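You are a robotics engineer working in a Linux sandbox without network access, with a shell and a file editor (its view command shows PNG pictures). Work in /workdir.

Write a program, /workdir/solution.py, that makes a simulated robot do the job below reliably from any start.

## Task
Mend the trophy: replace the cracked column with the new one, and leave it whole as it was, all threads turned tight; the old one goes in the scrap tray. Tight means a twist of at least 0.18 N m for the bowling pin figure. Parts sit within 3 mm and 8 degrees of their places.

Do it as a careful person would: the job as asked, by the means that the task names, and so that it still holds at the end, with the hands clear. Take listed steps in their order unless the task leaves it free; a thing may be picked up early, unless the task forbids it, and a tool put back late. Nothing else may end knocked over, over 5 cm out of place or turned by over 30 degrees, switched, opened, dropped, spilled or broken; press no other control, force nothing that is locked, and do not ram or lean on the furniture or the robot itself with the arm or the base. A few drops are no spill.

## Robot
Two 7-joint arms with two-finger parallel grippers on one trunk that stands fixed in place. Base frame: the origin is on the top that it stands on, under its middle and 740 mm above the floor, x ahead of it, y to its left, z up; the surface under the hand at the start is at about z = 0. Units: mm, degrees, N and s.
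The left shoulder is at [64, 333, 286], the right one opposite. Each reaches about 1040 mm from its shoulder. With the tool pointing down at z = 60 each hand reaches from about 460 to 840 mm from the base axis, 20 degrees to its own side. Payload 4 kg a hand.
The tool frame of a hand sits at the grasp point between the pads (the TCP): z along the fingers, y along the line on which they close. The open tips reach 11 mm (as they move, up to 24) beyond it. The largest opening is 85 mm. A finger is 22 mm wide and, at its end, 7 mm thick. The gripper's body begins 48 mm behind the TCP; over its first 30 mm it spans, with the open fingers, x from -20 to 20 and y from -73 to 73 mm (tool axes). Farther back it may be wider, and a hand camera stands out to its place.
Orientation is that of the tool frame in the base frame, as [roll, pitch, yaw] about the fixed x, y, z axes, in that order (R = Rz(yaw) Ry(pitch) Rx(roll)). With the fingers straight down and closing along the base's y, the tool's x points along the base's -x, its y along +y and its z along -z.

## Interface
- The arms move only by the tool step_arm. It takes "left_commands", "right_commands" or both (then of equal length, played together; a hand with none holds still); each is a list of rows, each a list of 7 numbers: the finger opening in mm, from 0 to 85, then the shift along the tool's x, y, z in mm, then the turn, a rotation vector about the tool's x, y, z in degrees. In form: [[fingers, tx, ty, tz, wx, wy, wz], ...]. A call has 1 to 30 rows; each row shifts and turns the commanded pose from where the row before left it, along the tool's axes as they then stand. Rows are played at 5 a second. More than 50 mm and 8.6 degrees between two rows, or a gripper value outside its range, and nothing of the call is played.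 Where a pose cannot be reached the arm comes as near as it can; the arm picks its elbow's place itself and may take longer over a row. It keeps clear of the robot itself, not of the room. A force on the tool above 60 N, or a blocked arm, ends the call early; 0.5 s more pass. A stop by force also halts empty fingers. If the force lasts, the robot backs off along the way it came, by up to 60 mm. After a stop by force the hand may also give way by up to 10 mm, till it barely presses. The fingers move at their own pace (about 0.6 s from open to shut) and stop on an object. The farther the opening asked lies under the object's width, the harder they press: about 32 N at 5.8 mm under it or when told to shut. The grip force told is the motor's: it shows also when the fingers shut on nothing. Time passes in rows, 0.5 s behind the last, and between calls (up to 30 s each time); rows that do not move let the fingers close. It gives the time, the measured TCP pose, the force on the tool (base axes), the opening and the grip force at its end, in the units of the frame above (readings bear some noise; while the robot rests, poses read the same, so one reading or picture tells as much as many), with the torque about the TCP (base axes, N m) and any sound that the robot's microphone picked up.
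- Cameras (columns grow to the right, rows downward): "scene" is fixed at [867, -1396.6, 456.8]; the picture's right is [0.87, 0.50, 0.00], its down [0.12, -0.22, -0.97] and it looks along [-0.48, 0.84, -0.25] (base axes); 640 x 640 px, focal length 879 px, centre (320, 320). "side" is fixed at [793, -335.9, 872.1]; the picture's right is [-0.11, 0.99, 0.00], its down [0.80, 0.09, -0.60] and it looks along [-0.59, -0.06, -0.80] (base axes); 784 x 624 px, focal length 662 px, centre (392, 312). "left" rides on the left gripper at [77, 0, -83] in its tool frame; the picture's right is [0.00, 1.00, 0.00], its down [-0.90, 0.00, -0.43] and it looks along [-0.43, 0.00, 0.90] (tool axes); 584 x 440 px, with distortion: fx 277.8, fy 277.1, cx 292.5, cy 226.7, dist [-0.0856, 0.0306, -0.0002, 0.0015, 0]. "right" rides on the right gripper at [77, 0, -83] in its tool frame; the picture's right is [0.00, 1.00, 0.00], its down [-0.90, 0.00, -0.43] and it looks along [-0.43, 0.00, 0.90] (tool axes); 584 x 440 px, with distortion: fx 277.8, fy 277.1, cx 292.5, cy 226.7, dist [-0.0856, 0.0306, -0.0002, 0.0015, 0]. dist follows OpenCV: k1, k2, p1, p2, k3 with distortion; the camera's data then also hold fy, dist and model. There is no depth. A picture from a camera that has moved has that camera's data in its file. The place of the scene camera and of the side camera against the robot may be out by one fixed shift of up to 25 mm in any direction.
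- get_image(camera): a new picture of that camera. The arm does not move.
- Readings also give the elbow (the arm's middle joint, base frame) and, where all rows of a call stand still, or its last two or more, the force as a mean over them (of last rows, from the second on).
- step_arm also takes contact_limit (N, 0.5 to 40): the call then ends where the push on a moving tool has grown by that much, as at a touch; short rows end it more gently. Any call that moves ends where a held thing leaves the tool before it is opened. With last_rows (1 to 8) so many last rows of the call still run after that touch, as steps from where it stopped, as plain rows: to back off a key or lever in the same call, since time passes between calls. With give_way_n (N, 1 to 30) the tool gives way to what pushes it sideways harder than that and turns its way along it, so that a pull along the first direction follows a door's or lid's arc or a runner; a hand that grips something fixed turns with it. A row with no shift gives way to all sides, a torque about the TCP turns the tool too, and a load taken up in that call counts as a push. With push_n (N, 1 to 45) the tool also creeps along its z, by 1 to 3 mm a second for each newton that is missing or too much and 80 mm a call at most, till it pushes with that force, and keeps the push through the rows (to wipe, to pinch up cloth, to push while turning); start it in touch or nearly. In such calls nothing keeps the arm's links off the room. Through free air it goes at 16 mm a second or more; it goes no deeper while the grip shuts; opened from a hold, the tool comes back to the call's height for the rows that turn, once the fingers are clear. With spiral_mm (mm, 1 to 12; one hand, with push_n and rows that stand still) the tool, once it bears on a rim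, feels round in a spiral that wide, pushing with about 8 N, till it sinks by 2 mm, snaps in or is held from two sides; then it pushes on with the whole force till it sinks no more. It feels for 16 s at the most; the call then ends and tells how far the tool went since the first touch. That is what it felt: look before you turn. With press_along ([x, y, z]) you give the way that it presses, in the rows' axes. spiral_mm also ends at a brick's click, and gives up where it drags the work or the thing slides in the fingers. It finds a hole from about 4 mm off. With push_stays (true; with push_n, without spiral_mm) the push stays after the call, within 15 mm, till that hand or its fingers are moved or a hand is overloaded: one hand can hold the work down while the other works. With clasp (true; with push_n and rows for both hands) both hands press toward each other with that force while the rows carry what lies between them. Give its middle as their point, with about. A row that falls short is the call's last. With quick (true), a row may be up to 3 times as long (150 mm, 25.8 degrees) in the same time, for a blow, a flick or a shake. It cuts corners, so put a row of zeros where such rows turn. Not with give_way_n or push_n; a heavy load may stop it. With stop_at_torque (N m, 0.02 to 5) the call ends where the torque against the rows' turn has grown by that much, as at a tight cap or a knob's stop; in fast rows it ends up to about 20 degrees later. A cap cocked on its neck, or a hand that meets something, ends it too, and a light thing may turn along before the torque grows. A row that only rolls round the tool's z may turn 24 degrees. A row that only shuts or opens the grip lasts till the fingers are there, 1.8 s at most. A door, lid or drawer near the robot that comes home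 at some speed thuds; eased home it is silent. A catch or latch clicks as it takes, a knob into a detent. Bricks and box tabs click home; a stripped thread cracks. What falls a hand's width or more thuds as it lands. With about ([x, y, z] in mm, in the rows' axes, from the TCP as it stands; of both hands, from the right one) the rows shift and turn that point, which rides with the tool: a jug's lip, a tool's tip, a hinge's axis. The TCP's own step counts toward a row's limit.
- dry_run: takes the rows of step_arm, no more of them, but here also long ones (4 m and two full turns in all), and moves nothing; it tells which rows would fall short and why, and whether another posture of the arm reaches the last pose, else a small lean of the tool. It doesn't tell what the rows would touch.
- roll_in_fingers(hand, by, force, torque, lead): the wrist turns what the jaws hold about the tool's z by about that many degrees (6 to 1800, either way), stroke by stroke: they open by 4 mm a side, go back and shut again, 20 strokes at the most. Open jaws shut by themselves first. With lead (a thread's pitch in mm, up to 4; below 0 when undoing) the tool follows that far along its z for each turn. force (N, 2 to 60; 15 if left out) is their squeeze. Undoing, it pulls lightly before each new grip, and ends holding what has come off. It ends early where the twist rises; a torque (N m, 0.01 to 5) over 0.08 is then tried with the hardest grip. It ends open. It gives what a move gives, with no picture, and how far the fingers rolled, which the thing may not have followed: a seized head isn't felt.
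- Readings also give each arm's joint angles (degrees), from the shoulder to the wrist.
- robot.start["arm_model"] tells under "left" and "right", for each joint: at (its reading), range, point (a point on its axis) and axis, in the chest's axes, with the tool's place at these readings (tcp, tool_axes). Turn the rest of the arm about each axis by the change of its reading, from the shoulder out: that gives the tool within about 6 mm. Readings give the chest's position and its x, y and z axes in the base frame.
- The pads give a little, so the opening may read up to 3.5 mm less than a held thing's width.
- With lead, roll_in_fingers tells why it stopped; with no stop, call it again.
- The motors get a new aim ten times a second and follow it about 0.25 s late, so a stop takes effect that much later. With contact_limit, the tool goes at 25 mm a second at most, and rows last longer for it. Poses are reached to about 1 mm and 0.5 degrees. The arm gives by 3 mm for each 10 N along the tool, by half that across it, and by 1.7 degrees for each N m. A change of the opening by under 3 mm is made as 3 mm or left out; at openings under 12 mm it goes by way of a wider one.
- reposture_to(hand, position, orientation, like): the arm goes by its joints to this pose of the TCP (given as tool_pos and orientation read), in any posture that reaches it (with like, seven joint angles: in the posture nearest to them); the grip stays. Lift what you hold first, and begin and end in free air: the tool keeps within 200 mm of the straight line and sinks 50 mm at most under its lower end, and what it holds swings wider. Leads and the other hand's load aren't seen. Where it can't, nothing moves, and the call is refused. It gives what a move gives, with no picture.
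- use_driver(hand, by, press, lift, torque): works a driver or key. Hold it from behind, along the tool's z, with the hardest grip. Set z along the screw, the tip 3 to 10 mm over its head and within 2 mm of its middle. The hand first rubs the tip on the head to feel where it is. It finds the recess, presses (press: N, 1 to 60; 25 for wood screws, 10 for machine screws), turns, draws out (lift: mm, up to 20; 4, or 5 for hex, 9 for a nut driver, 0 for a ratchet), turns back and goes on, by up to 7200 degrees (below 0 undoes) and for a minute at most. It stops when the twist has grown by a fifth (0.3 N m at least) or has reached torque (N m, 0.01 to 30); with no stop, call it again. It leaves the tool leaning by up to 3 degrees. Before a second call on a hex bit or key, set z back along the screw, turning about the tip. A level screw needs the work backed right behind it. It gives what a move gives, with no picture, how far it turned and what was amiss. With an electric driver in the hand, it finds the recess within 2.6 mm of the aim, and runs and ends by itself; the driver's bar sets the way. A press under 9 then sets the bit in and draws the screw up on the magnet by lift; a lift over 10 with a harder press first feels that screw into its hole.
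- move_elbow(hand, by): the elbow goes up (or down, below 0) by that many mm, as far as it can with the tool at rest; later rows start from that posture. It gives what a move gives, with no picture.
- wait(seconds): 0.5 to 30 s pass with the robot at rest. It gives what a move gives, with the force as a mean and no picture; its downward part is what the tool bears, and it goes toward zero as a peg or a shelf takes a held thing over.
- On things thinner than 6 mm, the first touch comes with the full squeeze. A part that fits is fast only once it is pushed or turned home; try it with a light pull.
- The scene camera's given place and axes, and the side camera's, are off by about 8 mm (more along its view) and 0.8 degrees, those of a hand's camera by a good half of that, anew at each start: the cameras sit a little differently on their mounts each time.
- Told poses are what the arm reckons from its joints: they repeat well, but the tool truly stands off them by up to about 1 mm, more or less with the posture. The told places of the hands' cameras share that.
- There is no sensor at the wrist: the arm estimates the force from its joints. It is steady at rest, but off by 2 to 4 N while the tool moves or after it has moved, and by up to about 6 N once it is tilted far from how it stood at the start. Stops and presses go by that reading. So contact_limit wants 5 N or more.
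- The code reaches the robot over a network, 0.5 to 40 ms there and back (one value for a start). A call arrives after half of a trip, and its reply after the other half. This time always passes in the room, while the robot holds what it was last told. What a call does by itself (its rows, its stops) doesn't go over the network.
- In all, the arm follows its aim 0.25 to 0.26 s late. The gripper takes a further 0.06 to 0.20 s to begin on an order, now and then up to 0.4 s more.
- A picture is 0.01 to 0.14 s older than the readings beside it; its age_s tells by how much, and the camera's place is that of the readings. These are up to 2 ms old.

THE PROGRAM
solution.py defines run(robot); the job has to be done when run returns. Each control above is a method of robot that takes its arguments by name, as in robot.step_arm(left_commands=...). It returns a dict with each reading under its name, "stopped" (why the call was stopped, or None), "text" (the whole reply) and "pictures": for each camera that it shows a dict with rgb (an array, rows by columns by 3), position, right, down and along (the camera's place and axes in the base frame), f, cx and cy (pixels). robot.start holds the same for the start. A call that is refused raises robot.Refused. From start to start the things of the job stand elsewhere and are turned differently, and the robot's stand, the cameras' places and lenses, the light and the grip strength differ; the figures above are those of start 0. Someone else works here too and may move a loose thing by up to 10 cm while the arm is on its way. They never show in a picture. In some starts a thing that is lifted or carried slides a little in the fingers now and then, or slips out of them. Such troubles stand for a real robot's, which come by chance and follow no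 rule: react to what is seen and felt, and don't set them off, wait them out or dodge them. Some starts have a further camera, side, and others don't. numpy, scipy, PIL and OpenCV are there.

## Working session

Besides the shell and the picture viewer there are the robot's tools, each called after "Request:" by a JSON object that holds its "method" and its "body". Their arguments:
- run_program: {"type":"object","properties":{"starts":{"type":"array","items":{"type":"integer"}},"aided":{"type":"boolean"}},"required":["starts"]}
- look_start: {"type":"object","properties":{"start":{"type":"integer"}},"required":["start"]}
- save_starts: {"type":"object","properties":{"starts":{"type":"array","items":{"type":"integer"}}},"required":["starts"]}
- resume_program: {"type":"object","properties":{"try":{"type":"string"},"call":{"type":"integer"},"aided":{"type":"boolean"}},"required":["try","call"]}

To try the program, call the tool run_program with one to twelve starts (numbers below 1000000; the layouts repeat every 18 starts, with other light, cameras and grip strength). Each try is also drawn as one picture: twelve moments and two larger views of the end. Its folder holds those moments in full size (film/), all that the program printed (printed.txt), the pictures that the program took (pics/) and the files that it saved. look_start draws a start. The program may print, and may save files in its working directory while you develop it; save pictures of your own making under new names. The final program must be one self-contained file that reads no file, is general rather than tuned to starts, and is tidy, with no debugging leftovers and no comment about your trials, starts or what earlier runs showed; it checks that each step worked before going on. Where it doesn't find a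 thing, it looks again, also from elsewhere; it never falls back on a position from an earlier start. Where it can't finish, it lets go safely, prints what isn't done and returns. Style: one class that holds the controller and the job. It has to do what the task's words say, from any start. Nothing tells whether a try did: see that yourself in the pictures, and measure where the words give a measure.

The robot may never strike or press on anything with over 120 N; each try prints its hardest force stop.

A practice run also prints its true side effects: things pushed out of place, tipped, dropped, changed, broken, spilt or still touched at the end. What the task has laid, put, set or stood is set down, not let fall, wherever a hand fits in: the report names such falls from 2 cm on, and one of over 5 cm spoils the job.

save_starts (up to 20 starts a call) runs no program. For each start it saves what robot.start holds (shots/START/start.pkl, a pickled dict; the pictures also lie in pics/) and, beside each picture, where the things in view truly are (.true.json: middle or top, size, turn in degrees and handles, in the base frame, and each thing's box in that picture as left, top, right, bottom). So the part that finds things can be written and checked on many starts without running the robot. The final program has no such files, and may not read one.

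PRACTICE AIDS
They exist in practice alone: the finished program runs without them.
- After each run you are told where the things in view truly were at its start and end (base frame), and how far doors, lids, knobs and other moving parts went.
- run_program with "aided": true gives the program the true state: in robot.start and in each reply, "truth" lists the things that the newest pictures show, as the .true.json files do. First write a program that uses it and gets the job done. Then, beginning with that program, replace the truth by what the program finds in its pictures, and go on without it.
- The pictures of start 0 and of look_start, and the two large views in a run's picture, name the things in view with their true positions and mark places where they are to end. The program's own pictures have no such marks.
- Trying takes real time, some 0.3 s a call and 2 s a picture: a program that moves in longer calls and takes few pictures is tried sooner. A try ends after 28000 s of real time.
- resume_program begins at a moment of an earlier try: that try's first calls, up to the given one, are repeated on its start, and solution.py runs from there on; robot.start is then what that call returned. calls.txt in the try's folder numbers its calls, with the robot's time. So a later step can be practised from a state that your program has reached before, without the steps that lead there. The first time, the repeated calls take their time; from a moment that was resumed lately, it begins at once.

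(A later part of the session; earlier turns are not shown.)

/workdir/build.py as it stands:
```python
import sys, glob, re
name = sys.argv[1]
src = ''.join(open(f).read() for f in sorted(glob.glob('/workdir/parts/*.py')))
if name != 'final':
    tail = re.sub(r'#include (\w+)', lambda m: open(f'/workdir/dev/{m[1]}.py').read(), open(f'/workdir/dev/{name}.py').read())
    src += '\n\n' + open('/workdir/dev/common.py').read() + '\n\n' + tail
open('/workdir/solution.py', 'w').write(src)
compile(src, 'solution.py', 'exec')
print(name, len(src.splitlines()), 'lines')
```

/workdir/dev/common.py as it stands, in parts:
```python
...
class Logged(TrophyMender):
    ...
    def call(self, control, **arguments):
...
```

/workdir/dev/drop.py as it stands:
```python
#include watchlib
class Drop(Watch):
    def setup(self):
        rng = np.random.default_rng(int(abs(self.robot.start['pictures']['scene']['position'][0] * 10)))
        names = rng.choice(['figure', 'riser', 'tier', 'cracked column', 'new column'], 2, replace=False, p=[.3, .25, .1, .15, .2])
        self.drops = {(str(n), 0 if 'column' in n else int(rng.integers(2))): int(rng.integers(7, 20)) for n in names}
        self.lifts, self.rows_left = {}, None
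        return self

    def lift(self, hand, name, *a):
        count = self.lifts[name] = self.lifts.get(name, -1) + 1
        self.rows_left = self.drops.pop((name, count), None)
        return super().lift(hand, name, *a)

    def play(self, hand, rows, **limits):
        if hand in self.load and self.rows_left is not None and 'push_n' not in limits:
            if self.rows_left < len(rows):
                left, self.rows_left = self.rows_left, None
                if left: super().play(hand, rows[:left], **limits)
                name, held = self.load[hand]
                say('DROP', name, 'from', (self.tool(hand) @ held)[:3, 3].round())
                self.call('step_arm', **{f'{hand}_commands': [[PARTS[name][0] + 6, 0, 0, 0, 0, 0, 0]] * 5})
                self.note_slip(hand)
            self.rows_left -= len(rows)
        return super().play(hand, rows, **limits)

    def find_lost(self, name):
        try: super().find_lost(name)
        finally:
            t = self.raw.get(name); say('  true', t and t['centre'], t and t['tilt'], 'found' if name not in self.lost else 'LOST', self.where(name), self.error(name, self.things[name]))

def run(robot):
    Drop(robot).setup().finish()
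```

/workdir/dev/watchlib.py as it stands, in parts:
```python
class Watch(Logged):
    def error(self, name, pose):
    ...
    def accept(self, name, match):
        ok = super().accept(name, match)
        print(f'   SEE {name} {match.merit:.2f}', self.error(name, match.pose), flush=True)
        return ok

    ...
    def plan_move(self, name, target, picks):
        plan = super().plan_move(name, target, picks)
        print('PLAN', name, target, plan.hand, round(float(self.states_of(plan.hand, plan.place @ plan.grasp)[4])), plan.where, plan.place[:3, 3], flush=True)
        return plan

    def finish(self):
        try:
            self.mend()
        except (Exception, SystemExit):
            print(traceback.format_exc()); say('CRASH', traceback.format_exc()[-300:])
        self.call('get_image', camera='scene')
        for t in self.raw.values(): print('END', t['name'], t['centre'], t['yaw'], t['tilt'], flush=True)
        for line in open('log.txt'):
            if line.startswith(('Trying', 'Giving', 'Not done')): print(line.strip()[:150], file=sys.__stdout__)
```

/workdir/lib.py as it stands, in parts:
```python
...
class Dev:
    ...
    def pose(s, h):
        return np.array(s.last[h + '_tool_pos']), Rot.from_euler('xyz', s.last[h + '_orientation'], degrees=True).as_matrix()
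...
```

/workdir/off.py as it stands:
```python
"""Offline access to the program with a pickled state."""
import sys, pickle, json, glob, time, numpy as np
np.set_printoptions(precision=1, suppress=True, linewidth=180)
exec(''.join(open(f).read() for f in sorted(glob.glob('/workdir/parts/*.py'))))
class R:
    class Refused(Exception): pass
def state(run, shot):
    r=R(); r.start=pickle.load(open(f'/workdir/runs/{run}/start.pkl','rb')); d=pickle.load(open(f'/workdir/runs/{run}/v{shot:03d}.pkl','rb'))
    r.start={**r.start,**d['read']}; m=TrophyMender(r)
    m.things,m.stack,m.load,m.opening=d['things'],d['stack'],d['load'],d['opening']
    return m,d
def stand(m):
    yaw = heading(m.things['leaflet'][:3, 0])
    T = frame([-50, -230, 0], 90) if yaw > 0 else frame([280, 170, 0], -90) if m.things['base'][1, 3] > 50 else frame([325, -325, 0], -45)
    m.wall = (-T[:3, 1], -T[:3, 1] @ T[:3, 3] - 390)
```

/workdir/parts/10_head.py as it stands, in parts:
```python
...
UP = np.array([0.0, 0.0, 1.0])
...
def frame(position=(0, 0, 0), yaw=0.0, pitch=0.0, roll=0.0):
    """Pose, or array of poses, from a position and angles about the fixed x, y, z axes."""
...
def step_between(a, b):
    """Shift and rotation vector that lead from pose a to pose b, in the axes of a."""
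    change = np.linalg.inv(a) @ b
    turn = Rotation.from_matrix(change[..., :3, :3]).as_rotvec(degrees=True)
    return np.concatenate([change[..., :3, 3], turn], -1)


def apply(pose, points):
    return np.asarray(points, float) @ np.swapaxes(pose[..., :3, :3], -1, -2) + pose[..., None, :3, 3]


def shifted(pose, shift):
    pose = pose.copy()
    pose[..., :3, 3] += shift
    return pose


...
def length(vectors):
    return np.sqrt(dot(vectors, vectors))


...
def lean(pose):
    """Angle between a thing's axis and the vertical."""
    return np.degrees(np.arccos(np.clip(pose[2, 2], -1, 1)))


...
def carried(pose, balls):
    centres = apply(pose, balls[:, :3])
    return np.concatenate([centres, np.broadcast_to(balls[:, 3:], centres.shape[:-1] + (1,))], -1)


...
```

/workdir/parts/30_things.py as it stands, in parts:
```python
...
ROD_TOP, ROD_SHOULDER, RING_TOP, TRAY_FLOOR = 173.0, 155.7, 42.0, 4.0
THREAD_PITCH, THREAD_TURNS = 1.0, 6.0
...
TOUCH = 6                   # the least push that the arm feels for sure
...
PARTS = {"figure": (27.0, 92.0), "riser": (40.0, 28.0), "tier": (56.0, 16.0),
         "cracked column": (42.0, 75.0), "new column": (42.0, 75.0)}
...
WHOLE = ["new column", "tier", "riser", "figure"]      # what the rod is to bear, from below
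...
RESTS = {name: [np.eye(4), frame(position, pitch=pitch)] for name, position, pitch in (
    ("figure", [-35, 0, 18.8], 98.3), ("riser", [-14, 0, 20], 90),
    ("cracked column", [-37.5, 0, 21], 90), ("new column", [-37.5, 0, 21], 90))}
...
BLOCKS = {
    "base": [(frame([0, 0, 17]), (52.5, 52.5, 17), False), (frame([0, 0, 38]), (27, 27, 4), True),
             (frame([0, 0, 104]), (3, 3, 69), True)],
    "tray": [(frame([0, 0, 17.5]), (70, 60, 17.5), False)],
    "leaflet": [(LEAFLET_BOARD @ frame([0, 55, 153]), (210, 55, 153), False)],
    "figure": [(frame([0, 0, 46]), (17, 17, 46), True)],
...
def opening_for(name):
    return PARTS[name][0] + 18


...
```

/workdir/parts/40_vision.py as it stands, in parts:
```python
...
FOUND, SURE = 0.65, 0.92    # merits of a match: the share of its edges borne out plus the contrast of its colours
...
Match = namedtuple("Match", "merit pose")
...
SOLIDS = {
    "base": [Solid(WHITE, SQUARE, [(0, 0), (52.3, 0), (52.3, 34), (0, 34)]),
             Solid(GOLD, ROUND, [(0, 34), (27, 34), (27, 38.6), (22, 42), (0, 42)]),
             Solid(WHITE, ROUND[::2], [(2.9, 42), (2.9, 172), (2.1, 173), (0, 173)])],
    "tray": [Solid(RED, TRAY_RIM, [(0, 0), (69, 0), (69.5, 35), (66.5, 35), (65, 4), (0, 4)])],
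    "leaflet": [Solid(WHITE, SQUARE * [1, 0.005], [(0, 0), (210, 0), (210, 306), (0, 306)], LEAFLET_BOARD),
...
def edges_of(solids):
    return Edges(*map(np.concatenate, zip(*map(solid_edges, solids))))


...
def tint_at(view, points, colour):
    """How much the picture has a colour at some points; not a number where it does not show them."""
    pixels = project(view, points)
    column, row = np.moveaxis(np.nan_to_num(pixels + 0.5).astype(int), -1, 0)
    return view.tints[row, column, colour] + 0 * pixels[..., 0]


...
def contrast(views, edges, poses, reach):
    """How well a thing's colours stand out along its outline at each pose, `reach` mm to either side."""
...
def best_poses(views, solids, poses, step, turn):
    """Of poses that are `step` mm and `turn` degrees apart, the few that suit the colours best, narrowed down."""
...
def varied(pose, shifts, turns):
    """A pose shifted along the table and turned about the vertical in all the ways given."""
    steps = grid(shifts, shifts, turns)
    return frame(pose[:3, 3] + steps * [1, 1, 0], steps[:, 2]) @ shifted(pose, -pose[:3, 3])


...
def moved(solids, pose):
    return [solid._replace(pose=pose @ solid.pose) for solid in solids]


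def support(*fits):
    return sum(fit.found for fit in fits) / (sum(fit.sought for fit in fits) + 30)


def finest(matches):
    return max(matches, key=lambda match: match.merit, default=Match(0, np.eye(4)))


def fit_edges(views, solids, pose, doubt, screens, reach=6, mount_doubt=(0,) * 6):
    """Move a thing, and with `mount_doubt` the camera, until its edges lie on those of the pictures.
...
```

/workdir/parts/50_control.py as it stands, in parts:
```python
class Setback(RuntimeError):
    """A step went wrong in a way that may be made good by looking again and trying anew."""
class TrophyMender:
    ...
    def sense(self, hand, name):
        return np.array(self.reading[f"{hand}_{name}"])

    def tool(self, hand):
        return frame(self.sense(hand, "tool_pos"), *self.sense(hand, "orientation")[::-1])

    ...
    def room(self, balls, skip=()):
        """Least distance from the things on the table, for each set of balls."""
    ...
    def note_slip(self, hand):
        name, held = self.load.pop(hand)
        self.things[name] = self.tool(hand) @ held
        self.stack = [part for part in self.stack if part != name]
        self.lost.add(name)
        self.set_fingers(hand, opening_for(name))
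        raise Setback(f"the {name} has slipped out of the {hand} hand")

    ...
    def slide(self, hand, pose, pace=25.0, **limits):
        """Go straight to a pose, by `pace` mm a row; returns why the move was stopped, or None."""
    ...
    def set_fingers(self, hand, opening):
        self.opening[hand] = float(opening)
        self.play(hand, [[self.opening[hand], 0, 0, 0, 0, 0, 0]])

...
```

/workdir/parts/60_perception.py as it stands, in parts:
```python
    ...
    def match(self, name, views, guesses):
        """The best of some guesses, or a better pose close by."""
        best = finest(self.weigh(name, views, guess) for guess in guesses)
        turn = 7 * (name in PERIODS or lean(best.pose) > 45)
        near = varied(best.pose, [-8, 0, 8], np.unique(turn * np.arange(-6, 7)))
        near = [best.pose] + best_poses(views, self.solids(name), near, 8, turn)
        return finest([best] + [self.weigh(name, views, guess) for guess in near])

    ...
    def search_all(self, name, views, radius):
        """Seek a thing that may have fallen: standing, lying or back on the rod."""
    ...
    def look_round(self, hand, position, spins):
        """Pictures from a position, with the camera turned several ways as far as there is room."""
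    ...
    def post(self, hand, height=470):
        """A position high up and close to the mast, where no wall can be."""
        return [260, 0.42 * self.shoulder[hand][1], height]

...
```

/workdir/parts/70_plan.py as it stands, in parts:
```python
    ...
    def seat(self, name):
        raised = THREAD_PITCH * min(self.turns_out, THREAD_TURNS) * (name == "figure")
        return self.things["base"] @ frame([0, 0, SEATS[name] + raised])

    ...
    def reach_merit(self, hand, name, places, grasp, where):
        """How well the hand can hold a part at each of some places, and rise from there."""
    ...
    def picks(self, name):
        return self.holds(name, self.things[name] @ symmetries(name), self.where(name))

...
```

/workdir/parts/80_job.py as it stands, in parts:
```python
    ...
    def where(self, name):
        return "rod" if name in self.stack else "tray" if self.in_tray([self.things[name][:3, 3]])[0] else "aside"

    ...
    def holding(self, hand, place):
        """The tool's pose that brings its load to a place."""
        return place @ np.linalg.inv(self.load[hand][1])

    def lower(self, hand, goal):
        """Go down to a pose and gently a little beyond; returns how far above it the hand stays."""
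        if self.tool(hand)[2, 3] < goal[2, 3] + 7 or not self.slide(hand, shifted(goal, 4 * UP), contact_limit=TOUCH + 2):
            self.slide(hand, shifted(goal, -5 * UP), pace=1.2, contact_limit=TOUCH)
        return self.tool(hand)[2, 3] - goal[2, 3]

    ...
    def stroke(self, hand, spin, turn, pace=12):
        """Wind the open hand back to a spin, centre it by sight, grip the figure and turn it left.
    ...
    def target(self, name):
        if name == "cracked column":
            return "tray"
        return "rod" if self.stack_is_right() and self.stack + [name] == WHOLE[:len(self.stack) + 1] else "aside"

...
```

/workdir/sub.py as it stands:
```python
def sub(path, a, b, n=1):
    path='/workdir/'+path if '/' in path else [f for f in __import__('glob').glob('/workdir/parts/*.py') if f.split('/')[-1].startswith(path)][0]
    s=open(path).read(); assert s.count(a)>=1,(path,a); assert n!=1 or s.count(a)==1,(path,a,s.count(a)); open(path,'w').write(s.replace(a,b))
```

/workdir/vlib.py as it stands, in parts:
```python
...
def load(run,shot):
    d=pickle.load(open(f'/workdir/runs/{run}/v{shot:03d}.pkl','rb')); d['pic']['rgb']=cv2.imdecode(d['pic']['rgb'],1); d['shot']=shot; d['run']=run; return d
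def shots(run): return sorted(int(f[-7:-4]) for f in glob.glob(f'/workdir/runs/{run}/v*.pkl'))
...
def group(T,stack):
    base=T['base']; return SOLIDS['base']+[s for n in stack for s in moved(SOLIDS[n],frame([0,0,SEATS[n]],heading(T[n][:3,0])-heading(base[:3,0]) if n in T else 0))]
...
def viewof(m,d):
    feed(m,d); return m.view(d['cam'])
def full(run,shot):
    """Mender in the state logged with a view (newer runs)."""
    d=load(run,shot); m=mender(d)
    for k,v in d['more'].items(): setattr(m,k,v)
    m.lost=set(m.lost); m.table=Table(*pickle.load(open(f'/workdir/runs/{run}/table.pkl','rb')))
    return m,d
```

View /tmp/a.png

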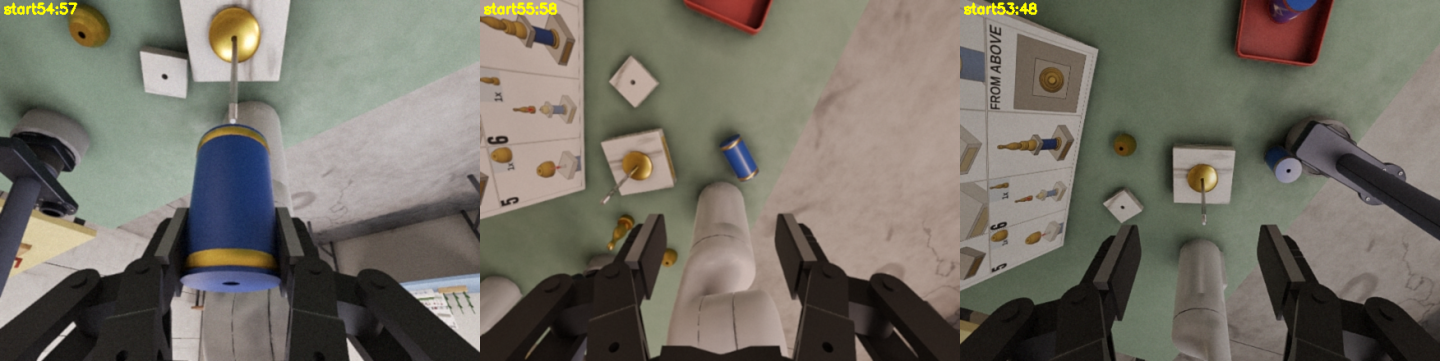

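```bash
cd /workdir && grep -B1 -h "^  true" runs/019*/log.txt | grep -v "^--" | cut -c1-110 | paste - - | cut -c1-200; cat > t17.py <<'E'
from vlib import *
def parts_of(m,name,views,start):
    ground, screens = frame(start[:3, 3]), m.screens(name)
    solids = moved(m.solids(name), np.linalg.inv(ground) @ start); edges=edges_of(solids); out=[]
    for view in views:
        near = varied(ground, [0, -10, 10], [0]); near = near[contrast([view], edges, near, 7).argmax()]
        f=fit_edges([view], solids, near, (5, 5, 3, 0, 0, 5), screens)
        axis=apply(f.pose@np.linalg.inv(ground)@start,np.outer(np.linspace(.1,.9,9)*PARTS[name][1],UP))
        out.append((round(f.found),round(f.sought),round(contrast([view], edges, f.pose[None], 4)[0],2),step_between(ground,f.pose)[:3].round().tolist(),np.round(np.nanmean(tint_at(view,axis,SOLIDS[name][0].colour)),2)))
    return out
for run,ss,name in (('019_start49',(74,75,76),'figure'),('019_start52',(25,26,27),'figure'),('019_start58',(25,26,27),'figure'),('019_start55',(25,26,27),'figure')):
    m,d=full(run,ss[0]); views=[viewof(m,load(run,s)) for s in ss]
    print(run,parts_of(m,name,views,m.seat(name)))
E
OMP_NUM_THREADS=1 python3 t17.py
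```

```text
   SEE new column 1.09 err [ 0.  -0.6  0. ] yaw -0.0 tilt 90.0/90	  true [72.0, 161.0, 21.0] 90 found aside err [ 0.  -0.6  0. ] yaw -0.0 tilt 90.0/90
   SEE figure 0.69 err [ -63.  -384.2  201. ] yaw -0.0 tilt 0.0/98	  true [285.0, 579.0, 12.0] 98 found rod err [ -78.8 -397.9  201. ] yaw -0.0 tilt 0.0/98
   SEE tier 1.64 err [-1.5  0.6 -0. ] yaw -0.1 tilt 0.0/0	  true [200.0, -201.0, 8.0] 0 found aside err [-1.5  0.6  0. ] yaw -0.1 tilt 0.0/0
   SEE cracked column 1.20 err [115.7 100.9 -42.5] yaw 0.0 tilt 0.0/0	  true [264.0, -462.0, 80.0] 0 found aside err [115.7 100.9 -42.5] yaw 0.0 tilt 0.0/0
   SEE riser 1.52 err [-1.3  0.1  0. ] yaw 0.0 tilt 0.0/0	  true [241.0, 138.0, 14.0] 0 found aside err [-1.3  0.1  0. ] yaw 0.0 tilt 0.0/0
   SEE tier 1.60 err [-0.5 -0.2  0. ] yaw -0.1 tilt 0.0/0	  true [240.0, -131.0, 8.0] 0 found aside err [-0.5 -0.2  0. ] yaw -0.1 tilt 0.0/0
   SEE figure 0.74 err [-132.7  328.8  201. ] yaw 0.0 tilt 0.0/98	  true [339.0, -124.0, 12.0] 98 found rod err [-134.1  329.9  201. ] yaw 0.0 tilt 0.0/98
   SEE cracked column 1.12 unseen	  true [172.0, 39.0, 38.0] 180 found aside unseen
   SEE new column 1.01 unseen	  true [239.0, 3.0, 38.0] 0 found aside unseen
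   SEE tier 1.63 err [-0.1 -0.  -0. ] yaw -0.0 tilt 0.0/180	  true [135.0, -202.0, 8.0] 180 found aside err [-0.1 -0.  -0. ] yaw -0.0 tilt 0.0/180
   SEE cracked column 0.95 err [ 1.1 -0.4  0. ] yaw 0.0 tilt 90.0/90	  true [279.0, -426.0, 21.0] 90 found aside err [ 1.1 -0.4 -0. ] yaw 0.0 tilt 90.0/90
   SEE figure 1.10 err [ 1.7 -1.3 -0. ] yaw 0.0 tilt 0.0/0	  true [199.0, -240.0, 213.0] 0 found rod err [ 0.8  0.1 -0. ] yaw 0.0 tilt 0.0/0
   SEE tier 1.29 err [-4.3 -3.7  0. ] yaw -4.9 tilt 0.0/0	  true [329.0, -295.0, 8.0] 0 found aside err [-4.3 -3.7  0. ] yaw -4.9 tilt 0.0/0
   SEE new column 1.03 err [1.2 0.4 0. ] yaw -0.0 tilt 90.0/90	  true [139.0, -402.0, 21.0] 90 found aside err [1.2 0.4 0. ] yaw -0.0 tilt 90.0/90
   SEE cracked column 1.18 err [-117.8  179.4   -0.5] yaw -0.0 tilt 0.0/0	  true [309.0, -452.0, 38.0] 0 found aside err [-117.8  179.4   -0.5] yaw -0.0 tilt 0.0/0
   SEE riser 1.59 err [ 0.5 -0.1 -0. ] yaw -0.0 tilt 0.0/0	  true [82.0, -173.0, 14.0] 0 found aside err [ 0.5 -0.1  0. ] yaw -0.0 tilt 0.0/0
   SEE cracked column 0.93 err [ 0.3  0.1 -0.5] yaw -0.0 tilt 0.0/0	  true [164.0, -234.0, 80.0] 0 found rod err [-0.5  0.7 -0.5] yaw -0.0 tilt 0.0/0
   SEE new column 0.90 err [1.9 1.  0. ] yaw -0.0 tilt 90.0/90	  true [209.0, -448.0, 21.0] 90 found aside err [ 1.9  1.  -0. ] yaw -0.0 tilt 90.0/90
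   SEE figure 0.78 err [-312.7  147.3  941. ] yaw 0.0 tilt 0.0/98	  true [513.0, -481.0, -728.0] 98 found rod err [-314.2  147.7  941. ] yaw 0.0 tilt 0.0/98
019_start49 [(73, 226, np.float64(0.04), [12.0, 10.0, -0.0], np.float64(0.22)), (125, 280, np.float64(0.19), [19.0, 9.0, -2.0], np.float64(0.12)), (107, 273, np.float64(0.36), [13.0, 10.0, -0.0], np.float64(0.95))]
019_start52 [(109, 304, np.float64(0.3), [10.0, 15.0, -0.0], np.float64(0.94)), (109, 309, np.float64(0.39), [7.0, -7.0, 0.0], np.float64(0.38)), (91, 300, np.float64(0.42), [-13.0, -8.0, 0.0], np.float64(0.44))]
019_start58 [(131, 319, np.float64(0.4), [-2.0, 8.0, -0.0], np.float64(0.33)), (122, 318, np.float64(0.4), [10.0, -1.0, -0.0], np.float64(0.28)), (123, 320, np.float64(0.4), [-3.0, -9.0, 0.0], np.float64(0.32))]
019_start55 [(127, 312, np.float64(0.42), [-9.0, 9.0, 0.0], np.float64(1.0)), (242, 316, np.float64(0.48), [0.0, 0.0, 0.0], np.float64(1.0)), (134, 317, np.float64(0.48), [2.0, -8.0, -0.0], np.float64(1.0))]
```

```bash
cd /workdir && python3 - <<'E'
from sub import sub
sub('10','from collections import namedtuple','from collections import Counter, namedtuple')
# weigh
sub('60','''        edges, fits, colours = edges_of(solids), [], []
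        for view in views:
            near = varied(ground, [0, -10, 10] if len(views) > 1 else [0], [0])
''','''        edges, fits, colours = edges_of(solids), [], []
        for view in views:
            near = varied(ground, [0, -10, 10] if len(views) > 1 and not self.mount else [0], [0])
''')
sub('60','''        return Match((support(*fits) + colour) * (colour > 0.05), pose)
''','''        vacant = name not in PARTS or self.room_at(name, pose, ["base", "leaflet"]) > 0
        return Match((support(*fits) + colour) * (colour > 0.05) * vacant, pose)
''')
sub('60','''        free = self.room(carried(poses @ BLOCKS[name][0][0], np.zeros((1, 4))), self.group(name) + ["tray"]) > 5
        return best_poses(views, self.solids(name), poses[free], step, turn * (period > 0))
''','''        return best_poses(views, self.solids(name), poses[self.room_at(name, poses) > 5], step, turn * (period > 0))
''')
sub('60','''    def weigh(self, name, views, start):''','''    def room_at(self, name, poses, skip=()):
        """How far the middle of a thing at some poses is from the other things."""
        return self.room(carried(poses @ BLOCKS[name][0][0], np.zeros((1, 4))), [*self.group(name), "tray", *skip])

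    def weigh(self, name, views, start):''')
sub('60','''        found = self.accept(name, self.match(name, views, guesses))
        if found and name in PARTS and self.things[name][2, 3] > RING_TOP - 1:
            self.things[name][:3, 3] = self.seat(name)[:3, 3]
            self.stack.append(name)
        return found
''','''        return self.match(name, views, guesses)
''')
sub('60','''        for hand, position, radius in ((first, place + (400 if name == "base" else 330) * UP, 250), (first, place + 470 * UP, 500),
                                       (first, self.post(first), np.inf), (second, self.post(second), np.inf)):
            views = self.look_round(hand, position, (-110, 0, 110))
            if views and self.search_all(name, views, radius):
                return
        raise RuntimeError(f"the {name} is nowhere to be seen")
''','''        best = finest([])
        for hand, position, radius in ((first, place + (400 if name == "base" else 330) * UP, 250), (first, place + 470 * UP, 500),
                                       (first, self.post(first), np.inf), (second, self.post(second), np.inf)):
            if best.merit < SURE and (views := self.look_round(hand, position, (-110, 0, 110))):
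                best = finest([best, self.search_all(name, views, radius)])
        if not self.accept(name, best):
            raise RuntimeError(f"the {name} is nowhere to be seen")
        if name in PARTS and length((best.pose - self.seat(name))[:3, 3]) < 10:
            self.things[name][:3, 3] = self.seat(name)[:3, 3]
            self.stack.append(name)
''')
# slips
sub('50','''        self.stack = [part for part in self.stack if part != name]
        self.lost.add(name)
        self.set_fingers(hand, opening_for(name))
        raise Setback(f"the {name} has slipped out of the {hand} hand")
''','''        self.fallen.add(name)
        self.lose(name)
        self.set_fingers(hand, opening_for(name))
        raise Setback(f"the {name} has slipped out of the {hand} hand")

    def lose(self, name):
        self.stack = [part for part in self.stack if part != name]
        self.lost.add(name)
''')
sub('50','''        self.wall = None  ''','''        self.fallen = set()         # parts that have slipped and have not been set down since
        self.wall = None  ''')
sub('80','''        self.set_fingers(hand, 0)
        if not -5 <''','''        self.set_fingers(hand, 0)
        if self.sense(hand, "finger_gap") < 5:
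            self.lose(name)
        if not -5 <''')
sub('80','''        self.things[name] = place
        if plan.where''','''        self.things[name] = place
        self.fallen.discard(name)
        if plan.where''')
sub('80','''        return self.stack == WHOLE[:len(self.stack)] and not ("tier" in self.stack and abs(skew) > 6)
''','''        askew = "tier" in self.stack and abs(skew) > 6
        return self.stack == WHOLE[:len(self.stack)] and not askew and self.fallen.isdisjoint(self.stack)
''')
sub('80','''        self.tight = False
        while self.turns_out < 3 * THREAD_TURNS:
            self.stroke(hand, low, *((high - low, 12) if self.turns_out else (24, 4)))
''','''        self.tight = False
        for turn, pace in [(24, 4)] + [(high - low, 12)] * int(3 * THREAD_TURNS * 360 / (high - low)):
            self.stroke(hand, low, turn, pace)
''')
sub('80','''        try:
            for _ in range(50):
                try:
                    if not self.advance():
                        break
                except Setback as setback:
                    print(f"Trying again: {setback}.")
''','''        setbacks = Counter()
        try:
            for _ in range(60):
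                try:
                    if not self.advance():
                        break
                except Setback as setback:
                    setbacks[str(setback)] += 1
                    if setbacks[str(setback)] > 6:
                        raise
                    print(f"Trying again: {setback}.")
''')
sub('80','''    def lower(self, hand, goal):
        """Go down to a pose and gently a little beyond; returns how far above it the hand stays."""
        if self.tool(hand)[2, 3] < goal[2, 3] + 7 or not self.slide(hand, shifted(goal, 4 * UP), contact_limit=TOUCH + 2):
            self.slide(hand, shifted(goal, -5 * UP), pace=1.2, contact_limit=TOUCH)
''','''    def lower(self, hand, goal, beyond=5):
        """Go down to a pose and gently a little beyond; returns how far above it the hand stays."""
        if self.tool(hand)[2, 3] < goal[2, 3] + 7 or not self.slide(hand, shifted(goal, 4 * UP), contact_limit=TOUCH + 2):
            self.slide(hand, shifted(goal, -beyond * UP), pace=1.2, contact_limit=TOUCH)
''')
sub('80','self.lower(hand, self.holding(hand, place))\n','self.lower(hand, self.holding(hand, place), 12)\n')
# picks without the load
sub('70','''    def reach_merit(self, hand, name, places, grasp, where):
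        """How well the hand can hold a part at each of some places, and rise from there."""
''','''    def reach_merit(self, hand, name, places, grasp, where):
        """How well the hand can hold a part at each of some places, and rise from there."""
''')
sub('70','''        load = (name, np.linalg.inv(grasp))
''','''        load = None if where == "aside" else (name, np.linalg.inv(grasp))
''')
sub('30','''    ("cracked column", [-37.5, 0, 21], 90), ("new column", [-37.5, 0, 21], 90))}
''','''    ("cracked column", [-37.5, 0, 21], 90), ("new column", [-37.5, 0, 21], 90))}
RESTS["riser"].append(frame([0, 0, 28], pitch=180))
''')
E
sed -i 's/for k in (.mount., .wall., .lost., /for k in ("fallen", '"'"'mount'"'"', '"'"'wall'"'"', '"'"'lost'"'"', /' dev/common.py; grep -n "fallen" dev/common.py | cut -c1-200
python3 - <<'E'
s=open('/workdir/dev/watchlib.py').read()
s=s.replace('''        for line in open('log.txt'):
            if line.startswith(('Trying', 'Giving', 'Not done')): print(line.strip()[:150], file=sys.__stdout__)''','''        for line in dict.fromkeys(open('log.txt')):
            if line.startswith(('Trying', 'Giving', 'Not done')) and 'slipped' not in line: print(line.strip()[:90], file=sys.__stdout__)''')
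open('/workdir/dev/watchlib.py','w').write(s)
open('/workdir/dev/drop2.py','w').write('''#include watchlib
class Drop(Watch):
    WHO = {'tier': 3, 'riser': 3}

    def setup(self):
        self.rng = np.random.default_rng(int(abs(self.robot.start['pictures']['scene']['position'][0] * 10)))
        self.left, self.rows_left = dict(self.WHO), None
        return self

    def lift(self, hand, name, *a):
        self.rows_left = None
        chance = 0.75 if name in self.stack or self.target(name) != 'aside' else 0
        if self.left.get(name) and name not in self.fallen and self.rng.random() < chance:
            self.rows_left = int(self.rng.integers(8, 26))
        return super().lift(hand, name, *a)

    def play(self, hand, rows, **limits):
        if hand in self.load and self.rows_left is not None and 'push_n' not in limits:
            if self.rows_left < len(rows):
                left, self.rows_left = self.rows_left, None
                name, held = self.load[hand]
                self.left[name] -= 1
                rows = [list(r) for r in rows[:min(left + 3, 30)]]
                for r in rows[left:]: r[0] = PARTS[name][0] + 5
                stopped = self.call('step_arm', **{f'{hand}_commands': rows}, **limits)['stopped']
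                self.call('step_arm', **{f'{hand}_commands': [[PARTS[name][0] + 6, 0, 0, 0, 0, 0, 0]] * 5})
                self.aim[hand] = self.tool(hand)
                print('DROP', name, 'from', (self.tool(hand) @ held)[:3, 3].round(), flush=True)
                self.raw.pop(name, None)
                self.call('get_image', camera='scene')
                self.note_slip(hand)
            self.rows_left -= len(rows)
        return super().play(hand, rows, **limits)

    def advance(self):
        if self.stack == WHOLE[:3] and not self.fallen and not self.lost: return False
        return super().advance()

    def left_to_do(self):
        return []

    def find_lost(self, name):
        try: super().find_lost(name)
        finally:
            t = self.raw.get(name); print('  true', name, t and t['centre'], t and t['tilt'], 'found' if name not in self.lost else 'LOST', self.where(name), self.error(name, self.things[name]), flush=True)

def run(robot):
    Drop(robot).setup().finish()
''')
E
python3 build.py drop2 && cat > t18.py <<'E'
from vlib import *
for run,ss,name in (('019_start49',(74,75,76),'figure'),('019_start52',(25,26,27),'figure'),('019_start58',(25,26,27),'figure'),('019_start55',(25,26,27),'figure'),('019_start56',None,'cracked column'),('019_start50',None,'cracked column')):
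    ss=ss or shots(run)[-4:-1]
    m,d=full(run,ss[0]); views=[viewof(m,load(run,s)) for s in ss]; t=time.time()
    b=m.search_all(name,views,250); print(run,ss,m.stack,round(b.merit,2),b.pose[:3,3],round(lean(b.pose)),round(time.time()-t))
for run,name in (('019_start54','tier'),('019_start53','new column')):
    m,d=full(run,shots(run)[-1]); print(m.plan_move(name,'rod',m.picks(name))[::3])
E
OMP_NUM_THREADS=1 timeout 500 python3 t18.py
```

```text
61:                             more={k: copy.deepcopy(getattr(self, k)) for k in ("fallen", 'mount', 'wall', 'lost', 'working', 'turns_out', 'tight')}, where=[f.name for f in traceback.extract_stack(
drop2 1572 lines
019_start49 (74, 75, 76) ['new column', 'tier', 'riser'] 0.35 [265.4 183.3   0. ] 0 2
019_start52 (25, 26, 27) ['cracked column', 'tier', 'riser'] 0.2 [203.2 204.8 167. ] 0 1
019_start58 (25, 26, 27) ['cracked column', 'tier', 'riser'] 0.42 [ 191.6 -305.5    0. ] 0 2
019_start55 (25, 26, 27) ['cracked column', 'tier', 'riser'] 1.2 [ 200.3 -239.4  167. ] 0 2
019_start56 [37, 38, 39] [] 1.05 [ 308.6 -451.7    0. ] 0 4
019_start50 [39, 40, 41] [] 0.96 [ 263.4 -461.4   42. ] 0 3
('right', 'rod')
('right', 'rod')
```

Request:
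{"method": "run_program", "body": {"starts": [59,60,61,62,63,64,65,66,67,68,69,70], "aided": true}}

```text
start 59: the program ran to its end; ended at 558 s after 312 calls; force stops 0; side effects: none; picture: runs/020_start59/film.png
truly, at the start (base frame, mm): trophy base middle [185.0, -232.0, 86.0], turned -2.0 degrees; column ring middle [185.0, -232.0, 38.0], turned -2.0 degrees; column middle [378.0, -344.0, 38.0], turned -81.0 degrees; marble tier middle [185.0, -232.0, 125.0], turned -2.0 degrees; trophy riser middle [185.0, -232.0, 147.0], turned -2.0 degrees; bowling pin figure middle [185.0, -232.0, 207.0], turned -2.0 degrees; cracked column middle [185.0, -232.0, 79.0], turned -2.0 degrees; scrap tray top [467.0, -580.0, 4.0], turned -45.0 degrees; scrap tray middle [467.0, -580.0, 18.0], turned -45.0 degrees; trophy leaflet middle [382.0, -126.0, 133.0], turned -43.0 degrees
truly, at the end (base frame, mm): trophy base middle [188.0, -227.0, 86.0], turned 3.0 degrees; column ring middle [187.0, -227.0, 38.0], turned 2.0 degrees; column middle [187.0, -227.0, 79.0], turned -80.0 degrees; marble tier middle [189.0, -227.0, 125.0], turned 3.0 degrees; trophy riser middle [264.0, -436.0, 18.0], turned -16.0 degrees; bowling pin figure middle [141.0, 80.0, 46.0], turned 34.0 degrees; cracked column middle [469.0, -580.0, 42.0], turned -61.0 degrees; scrap tray top [467.0, -580.0, 4.0], turned -45.0 degrees; trophy leaflet middle [382.0, -126.0, 133.0], turned -43.0 degrees
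Giving up: there is no place to set the riser down.

start 60: the program ran to its end; ended at 559 s after 295 calls; force stops 0; side effects: none; picture: runs/020_start60/film.png
truly, at the start (base frame, mm): trophy base middle [194.0, -59.0, 86.0], turned 175.0 degrees; column ring middle [194.0, -59.0, 38.0], turned 175.0 degrees; column middle [155.0, -179.0, 38.0], turned 67.0 degrees; marble tier middle [194.0, -59.0, 125.0], turned 175.0 degrees; trophy riser middle [194.0, -59.0, 147.0], turned 175.0 degrees; bowling pin figure middle [194.0, -59.0, 207.0], turned 175.0 degrees; cracked column middle [194.0, -59.0, 79.0], turned 175.0 degrees; scrap tray top [130.0, 190.0, 4.0], turned 90.0 degrees
truly, at the end (base frame, mm): trophy base middle [198.0, -61.0, 86.0], turned 178.0 degrees; column ring middle [198.0, -60.0, 38.0], turned 178.0 degrees; column middle [197.0, -61.0, 79.0], turned 63.0 degrees; marble tier middle [197.0, -61.0, 125.0], turned 178.0 degrees; trophy riser middle [198.0, -61.0, 147.0], turned 179.0 degrees; bowling pin figure middle [20.0, -160.0, 46.0], turned 81.0 degrees; cracked column middle [131.0, 189.0, 42.0], turned 165.0 degrees; scrap tray top [130.0, 190.0, 4.0], turned 90.0 degrees
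Trying again: the left hand touched something on its way down to the tier.
Trying again: the tier has been moved.

start 61: the program ran to its end; ended at 507 s after 260 calls; force stops 0; side effects: none; picture: runs/020_start61/film.png
truly, at the start (base frame, mm): trophy base middle [179.0, 210.0, 86.0], turned -148.0 degrees; column ring middle [179.0, 210.0, 38.0], turned -148.0 degrees; column middle [29.0, 96.0, 38.0], turned -3.0 degrees; marble tier middle [179.0, 210.0, 125.0], turned -148.0 degrees; trophy riser middle [179.0, 210.0, 147.0], turned -148.0 degrees; bowling pin figure middle [179.0, 210.0, 207.0], turned -148.0 degrees; cracked column middle [179.0, 210.0, 79.0], turned -148.0 degrees; scrap tray top [120.0, -190.0, 4.0], turned -90.0 degrees; trophy leaflet middle [499.0, 185.0, 133.0], turned -106.0 degrees
truly, at the end (base frame, mm): trophy base middle [180.0, 209.0, 86.0], turned -148.0 degrees; column ring middle [180.0, 209.0, 38.0], turned -148.0 degrees; column middle [180.0, 210.0, 79.0], turned -46.0 degrees; marble tier middle [180.0, 210.0, 125.0], turned -148.0 degrees; trophy riser middle [352.0, 202.0, 14.0], turned -122.0 degrees; bowling pin figure middle [239.0, 20.0, 46.0], turned -176.0 degrees; cracked column middle [121.0, -190.0, 42.0], turned -119.0 degrees; scrap tray top [120.0, -190.0, 4.0], turned -90.0 degrees
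Giving up: no hand can hold the riser (aside).

start 62: the program ran to its end; ended at 530 s after 303 calls; force stops 0; side effects: none; picture: runs/020_start62/film.png
truly, at the start (base frame, mm): trophy base middle [186.0, 169.0, 86.0], turned -104.0 degrees; column ring middle [186.0, 169.0, 38.0], turned -104.0 degrees; column middle [25.0, 163.0, 38.0], turned -174.0 degrees; marble tier middle [186.0, 169.0, 125.0], turned -104.0 degrees; trophy riser middle [186.0, 169.0, 147.0], turned -104.0 degrees; bowling pin figure middle [186.0, 169.0, 207.0], turned -104.0 degrees; cracked column middle [186.0, 169.0, 79.0], turned -104.0 degrees; scrap tray top [70.0, -190.0, 4.0], turned -90.0 degrees; trophy leaflet middle [415.0, 282.0, 133.0], turned -99.0 degrees
truly, at the end (base frame, mm): trophy base middle [188.0, 168.0, 86.0], turned -103.0 degrees; column ring middle [188.0, 168.0, 38.0], turned -103.0 degrees; column middle [188.0, 168.0, 79.0], turned 172.0 degrees; marble tier middle [189.0, 167.0, 125.0], turned -103.0 degrees; trophy riser middle [189.0, 168.0, 147.0], turned -102.0 degrees; bowling pin figure middle [220.0, 0.0, 46.0], turned -126.0 degrees; cracked column middle [73.0, -190.0, 42.0], turned -31.0 degrees; scrap tray top [70.0, -190.0, 4.0], turned -90.0 degrees; trophy leaflet middle [415.0, 282.0, 133.0], turned -99.0 degrees

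start 63: the program ran to its end; ended at 484 s after 270 calls; force stops 0; side effects: none; picture: runs/020_start63/film.png
truly, at the start (base frame, mm): trophy base middle [124.0, 194.0, 86.0], turned -80.0 degrees; column ring middle [124.0, 194.0, 38.0], turned -80.0 degrees; column middle [145.0, -6.0, 38.0], turned 46.0 degrees; marble tier middle [124.0, 194.0, 125.0], turned -80.0 degrees; trophy riser middle [124.0, 194.0, 147.0], turned -80.0 degrees; bowling pin figure middle [124.0, 194.0, 207.0], turned -80.0 degrees; cracked column middle [124.0, 194.0, 79.0], turned -80.0 degrees; scrap tray top [120.0, -140.0, 4.0], turned -90.0 degrees; trophy leaflet middle [427.0, 268.0, 133.0], turned -79.0 degrees
truly, at the end (base frame, mm): trophy base middle [124.0, 193.0, 86.0], turned -79.0 degrees; column ring middle [124.0, 193.0, 38.0], turned -80.0 degrees; column middle [124.0, 192.0, 79.0], turned -64.0 degrees; marble tier middle [124.0, 194.0, 125.0], turned -80.0 degrees; trophy riser middle [124.0, 193.0, 147.0], turned -86.0 degrees; bowling pin figure middle [280.0, -20.0, 46.0], turned -87.0 degrees; cracked column middle [122.0, -141.0, 42.0], turned -75.0 degrees; scrap tray top [120.0, -140.0, 4.0], turned -90.0 degrees; trophy leaflet middle [427.0, 268.0, 133.0], turned -79.0 degrees

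start 64: the program ran to its end; ended at 596 s after 356 calls; force stops 0; side effects: bt riser on the floor; picture: runs/020_start64/film.png
truly, at the start (base frame, mm): trophy base middle [235.0, -156.0, 86.0], turned -87.0 degrees; column ring middle [235.0, -156.0, 38.0], turned -87.0 degrees; column middle [295.0, -409.0, 38.0], turned -94.0 degrees; marble tier middle [235.0, -156.0, 125.0], turned -87.0 degrees; trophy riser middle [235.0, -156.0, 147.0], turned -87.0 degrees; bowling pin figure middle [235.0, -156.0, 207.0], turned -87.0 degrees; cracked column middle [235.0, -156.0, 79.0], turned -87.0 degrees; scrap tray top [396.0, -509.0, 4.0], turned -45.0 degrees; trophy leaflet middle [451.0, -48.0, 133.0], turned -48.0 degrees; scrap tray middle [396.0, -509.0, 18.0], turned -45.0 degrees
truly, at the end (base frame, mm): trophy base middle [232.0, -161.0, 86.0], turned -83.0 degrees; column ring middle [232.0, -161.0, 38.0], turned -82.0 degrees; column middle [232.0, -161.0, 79.0], turned -83.0 degrees; marble tier middle [232.0, -162.0, 125.0], turned -82.0 degrees; trophy riser middle [-211.0, -326.0, -726.0], turned -95.0 degrees; bowling pin figure middle [361.0, -281.0, 46.0], turned -89.0 degrees; cracked column middle [397.0, -509.0, 42.0], turned -165.0 degrees; scrap tray top [396.0, -509.0, 4.0], turned -45.0 degrees; trophy leaflet middle [451.0, -48.0, 133.0], turned -48.0 degrees; scrap tray middle [396.0, -509.0, 18.0], turned -45.0 degrees
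Trying again: the riser is not where it was.
Giving up: no hand can hold the riser (aside).

start 65: the program ran to its end; ended at 534 s after 301 calls; force stops 0; side effects: none; picture: runs/020_start65/film.png
truly, at the start (base frame, mm): trophy base middle [211.0, -182.0, 86.0], turned -88.0 degrees; column ring middle [211.0, -182.0, 38.0], turned -88.0 degrees; column middle [2.0, -149.0, 38.0], turned -93.0 degrees; marble tier middle [211.0, -182.0, 125.0], turned -88.0 degrees; trophy riser middle [211.0, -182.0, 147.0], turned -88.0 degrees; bowling pin figure middle [211.0, -182.0, 207.0], turned -88.0 degrees; cracked column middle [211.0, -182.0, 79.0], turned -88.0 degrees; scrap tray top [325.0, -438.0, 4.0], turned -45.0 degrees; scrap tray middle [325.0, -438.0, 18.0], turned -45.0 degrees; trophy leaflet middle [258.0, 81.0, 133.0], turned -41.0 degrees
truly, at the end (base frame, mm): trophy base middle [210.0, -183.0, 86.0], turned -87.0 degrees; column ring middle [210.0, -183.0, 38.0], turned -87.0 degrees; column middle [209.0, -183.0, 79.0], turned -92.0 degrees; marble tier middle [210.0, -183.0, 125.0], turned -86.0 degrees; trophy riser middle [210.0, -184.0, 147.0], turned 166.0 degrees; bowling pin figure middle [379.0, -241.0, 46.0], turned -88.0 degrees; cracked column middle [326.0, -439.0, 42.0], turned -150.0 degrees; scrap tray top [325.0, -438.0, 4.0], turned -45.0 degrees; scrap tray middle [325.0, -438.0, 18.0], turned -45.0 degrees; trophy leaflet middle [258.0, 81.0, 133.0], turned -41.0 degrees
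Trying again: the riser is not where it was.

start 66: the program ran to its end; ended at 568 s after 332 calls; force stops 0; side effects: none; picture: runs/020_start66/film.png
truly, at the start (base frame, mm): trophy base middle [226.0, -362.0, 86.0], turned 57.0 degrees; column ring middle [226.0, -362.0, 38.0], turned 57.0 degrees; column middle [128.0, -246.0, 38.0], turned -18.0 degrees; marble tier middle [226.0, -362.0, 125.0], turned 57.0 degrees; trophy riser middle [226.0, -362.0, 147.0], turned 57.0 degrees; bowling pin figure middle [226.0, -362.0, 207.0], turned 57.0 degrees; cracked column middle [226.0, -362.0, 79.0], turned 57.0 degrees; scrap tray top [180.0, 40.0, 4.0], turned 90.0 degrees; scrap tray middle [180.0, 40.0, 18.0], turned 90.0 degrees
truly, at the end (base frame, mm): trophy base middle [228.0, -371.0, 86.0], turned 91.0 degrees; column ring middle [227.0, -371.0, 38.0], turned 91.0 degrees; column middle [228.0, -372.0, 79.0], turned -14.0 degrees; marble tier middle [228.0, -372.0, 125.0], turned 91.0 degrees; trophy riser middle [228.0, -372.0, 147.0], turned 84.0 degrees; bowling pin figure middle [220.0, -660.0, 46.0], turned 41.0 degrees; cracked column middle [180.0, 41.0, 42.0], turned 179.0 degrees; scrap tray top [180.0, 40.0, 4.0], turned 90.0 degrees
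Trying again: the base has been moved.

start 67: the program ran to its end; ended at 507 s after 295 calls; force stops 0; side effects: bt scrap was pushed out of place; picture: runs/020_start67/film.png
truly, at the start (base frame, mm): trophy base middle [205.0, 183.0, 86.0], turned -99.0 degrees; column ring middle [205.0, 183.0, 38.0], turned -99.0 degrees; column middle [-4.0, 135.0, 38.0], turned -157.0 degrees; marble tier middle [205.0, 183.0, 125.0], turned -99.0 degrees; trophy riser middle [205.0, 183.0, 147.0], turned -99.0 degrees; bowling pin figure middle [205.0, 183.0, 207.0], turned -99.0 degrees; cracked column middle [205.0, 183.0, 79.0], turned -99.0 degrees; scrap tray top [159.0, -44.0, 4.0], turned -59.0 degrees; trophy leaflet middle [449.0, 217.0, 133.0], turned -109.0 degrees; scrap tray middle [159.0, -44.0, 18.0], turned -59.0 degrees
truly, at the end (base frame, mm): trophy base middle [207.0, 181.0, 86.0], turned -97.0 degrees; column ring middle [207.0, 181.0, 38.0], turned -96.0 degrees; column middle [207.0, 181.0, 79.0], turned -179.0 degrees; marble tier middle [207.0, 182.0, 125.0], turned -96.0 degrees; trophy riser middle [206.0, 181.0, 147.0], turned -87.0 degrees; bowling pin figure middle [320.0, 481.0, 46.0], turned -36.0 degrees; cracked column middle [97.0, -92.0, 42.0], turned -111.0 degrees; scrap tray top [97.0, -92.0, 4.0], turned -37.0 degrees; trophy leaflet middle [449.0, 217.0, 133.0], turned -109.0 degrees
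Trying again: the tray has been moved.

start 68: the program ran to its end; ended at 439 s after 240 calls; force stops 0; side effects: none; picture: runs/020_start68/film.png
truly, at the start (base frame, mm): trophy base middle [265.0, -462.0, 86.0], turned -69.0 degrees; column ring middle [265.0, -462.0, 38.0], turned -69.0 degrees; column middle [380.0, -361.0, 38.0], turned 60.0 degrees; marble tier middle [265.0, -462.0, 125.0], turned -69.0 degrees; trophy riser middle [265.0, -462.0, 147.0], turned -69.0 degrees; bowling pin figure middle [265.0, -462.0, 207.0], turned -69.0 degrees; cracked column middle [265.0, -462.0, 79.0], turned -69.0 degrees; scrap tray top [467.0, -580.0, 4.0], turned -45.0 degrees; trophy leaflet middle [453.0, -171.0, 133.0], turned -59.0 degrees; scrap tray middle [467.0, -580.0, 18.0], turned -45.0 degrees
truly, at the end (base frame, mm): trophy base middle [266.0, -462.0, 86.0], turned -68.0 degrees; column ring middle [266.0, -462.0, 38.0], turned -68.0 degrees; column middle [267.0, -462.0, 80.0], turned 83.0 degrees; marble tier middle [276.0, -277.0, 8.0], turned -2.0 degrees; trophy riser middle [377.0, -270.0, 14.0], turned -62.0 degrees; bowling pin figure middle [600.0, -460.0, 46.0], turned -50.0 degrees; cracked column middle [469.0, -580.0, 42.0], turned -60.0 degrees; scrap tray top [467.0, -580.0, 4.0], turned -45.0 degrees
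Giving up: no hand can hold the tier (aside).

start 69: the program ran to its end; ended at 369 s after 200 calls; force stops 0; side effects: none; picture: runs/020_start69/film.png
truly, at the start (base frame, mm): trophy base middle [287.0, -286.0, 86.0], turned -83.0 degrees; column ring middle [287.0, -286.0, 38.0], turned -83.0 degrees; column middle [346.0, -554.0, 38.0], turned -150.0 degrees; marble tier middle [287.0, -286.0, 125.0], turned -83.0 degrees; trophy riser middle [287.0, -286.0, 147.0], turned -83.0 degrees; bowling pin figure middle [287.0, -286.0, 207.0], turned -83.0 degrees; cracked column middle [287.0, -286.0, 79.0], turned -83.0 degrees; scrap tray top [439.0, -407.0, 4.0], turned -39.0 degrees; trophy leaflet middle [455.0, -89.0, 133.0], turned -60.0 degrees; scrap tray middle [439.0, -407.0, 18.0], turned -39.0 degrees
truly, at the end (base frame, mm): trophy base middle [288.0, -286.0, 86.0], turned -83.0 degrees; column ring middle [288.0, -286.0, 38.0], turned -83.0 degrees; column middle [346.0, -554.0, 38.0], turned -150.0 degrees; marble tier middle [288.0, -286.0, 125.0], turned -83.0 degrees; trophy riser middle [277.0, -27.0, 18.0], turned 167.0 degrees; bowling pin figure middle [160.0, 0.0, 46.0], turned -78.0 degrees; cracked column middle [288.0, -286.0, 79.0], turned -83.0 degrees; scrap tray top [439.0, -407.0, 4.0], turned -39.0 degrees; scrap tray middle [439.0, -407.0, 18.0], turned -39.0 degrees
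Trying again: the base is not where it was.
Giving up: the base is not where it was.

start 70: the program ran to its end; ended at 561 s after 338 calls; force stops 0; side effects: none; picture: runs/020_start70/film.png
truly, at the start (base frame, mm): trophy base middle [204.0, 207.0, 86.0], turned -151.0 degrees; column ring middle [204.0, 207.0, 38.0], turned -151.0 degrees; column middle [61.0, 119.0, 38.0], turned -150.0 degrees; marble tier middle [204.0, 207.0, 125.0], turned -151.0 degrees; trophy riser middle [204.0, 207.0, 147.0], turned -151.0 degrees; bowling pin figure middle [204.0, 207.0, 207.0], turned -151.0 degrees; cracked column middle [204.0, 207.0, 79.0], turned -151.0 degrees; scrap tray top [70.0, -140.0, 4.0], turned -90.0 degrees; trophy leaflet middle [454.0, 209.0, 133.0], turned -79.0 degrees
truly, at the end (base frame, mm): trophy base middle [206.0, 207.0, 86.0], turned -149.0 degrees; column ring middle [206.0, 207.0, 38.0], turned -150.0 degrees; column middle [206.0, 207.0, 79.0], turned -119.0 degrees; marble tier middle [206.0, 207.0, 125.0], turned 120.0 degrees; trophy riser middle [78.0, 148.0, 14.0], turned 125.0 degrees; bowling pin figure middle [280.0, 40.0, 46.0], turned 175.0 degrees; cracked column middle [70.0, -140.0, 42.0], turned -150.0 degrees; scrap tray top [70.0, -140.0, 4.0], turned -90.0 degrees
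Trying again: the riser has been moved.
Giving up: no hand can hold the riser (aside).
```

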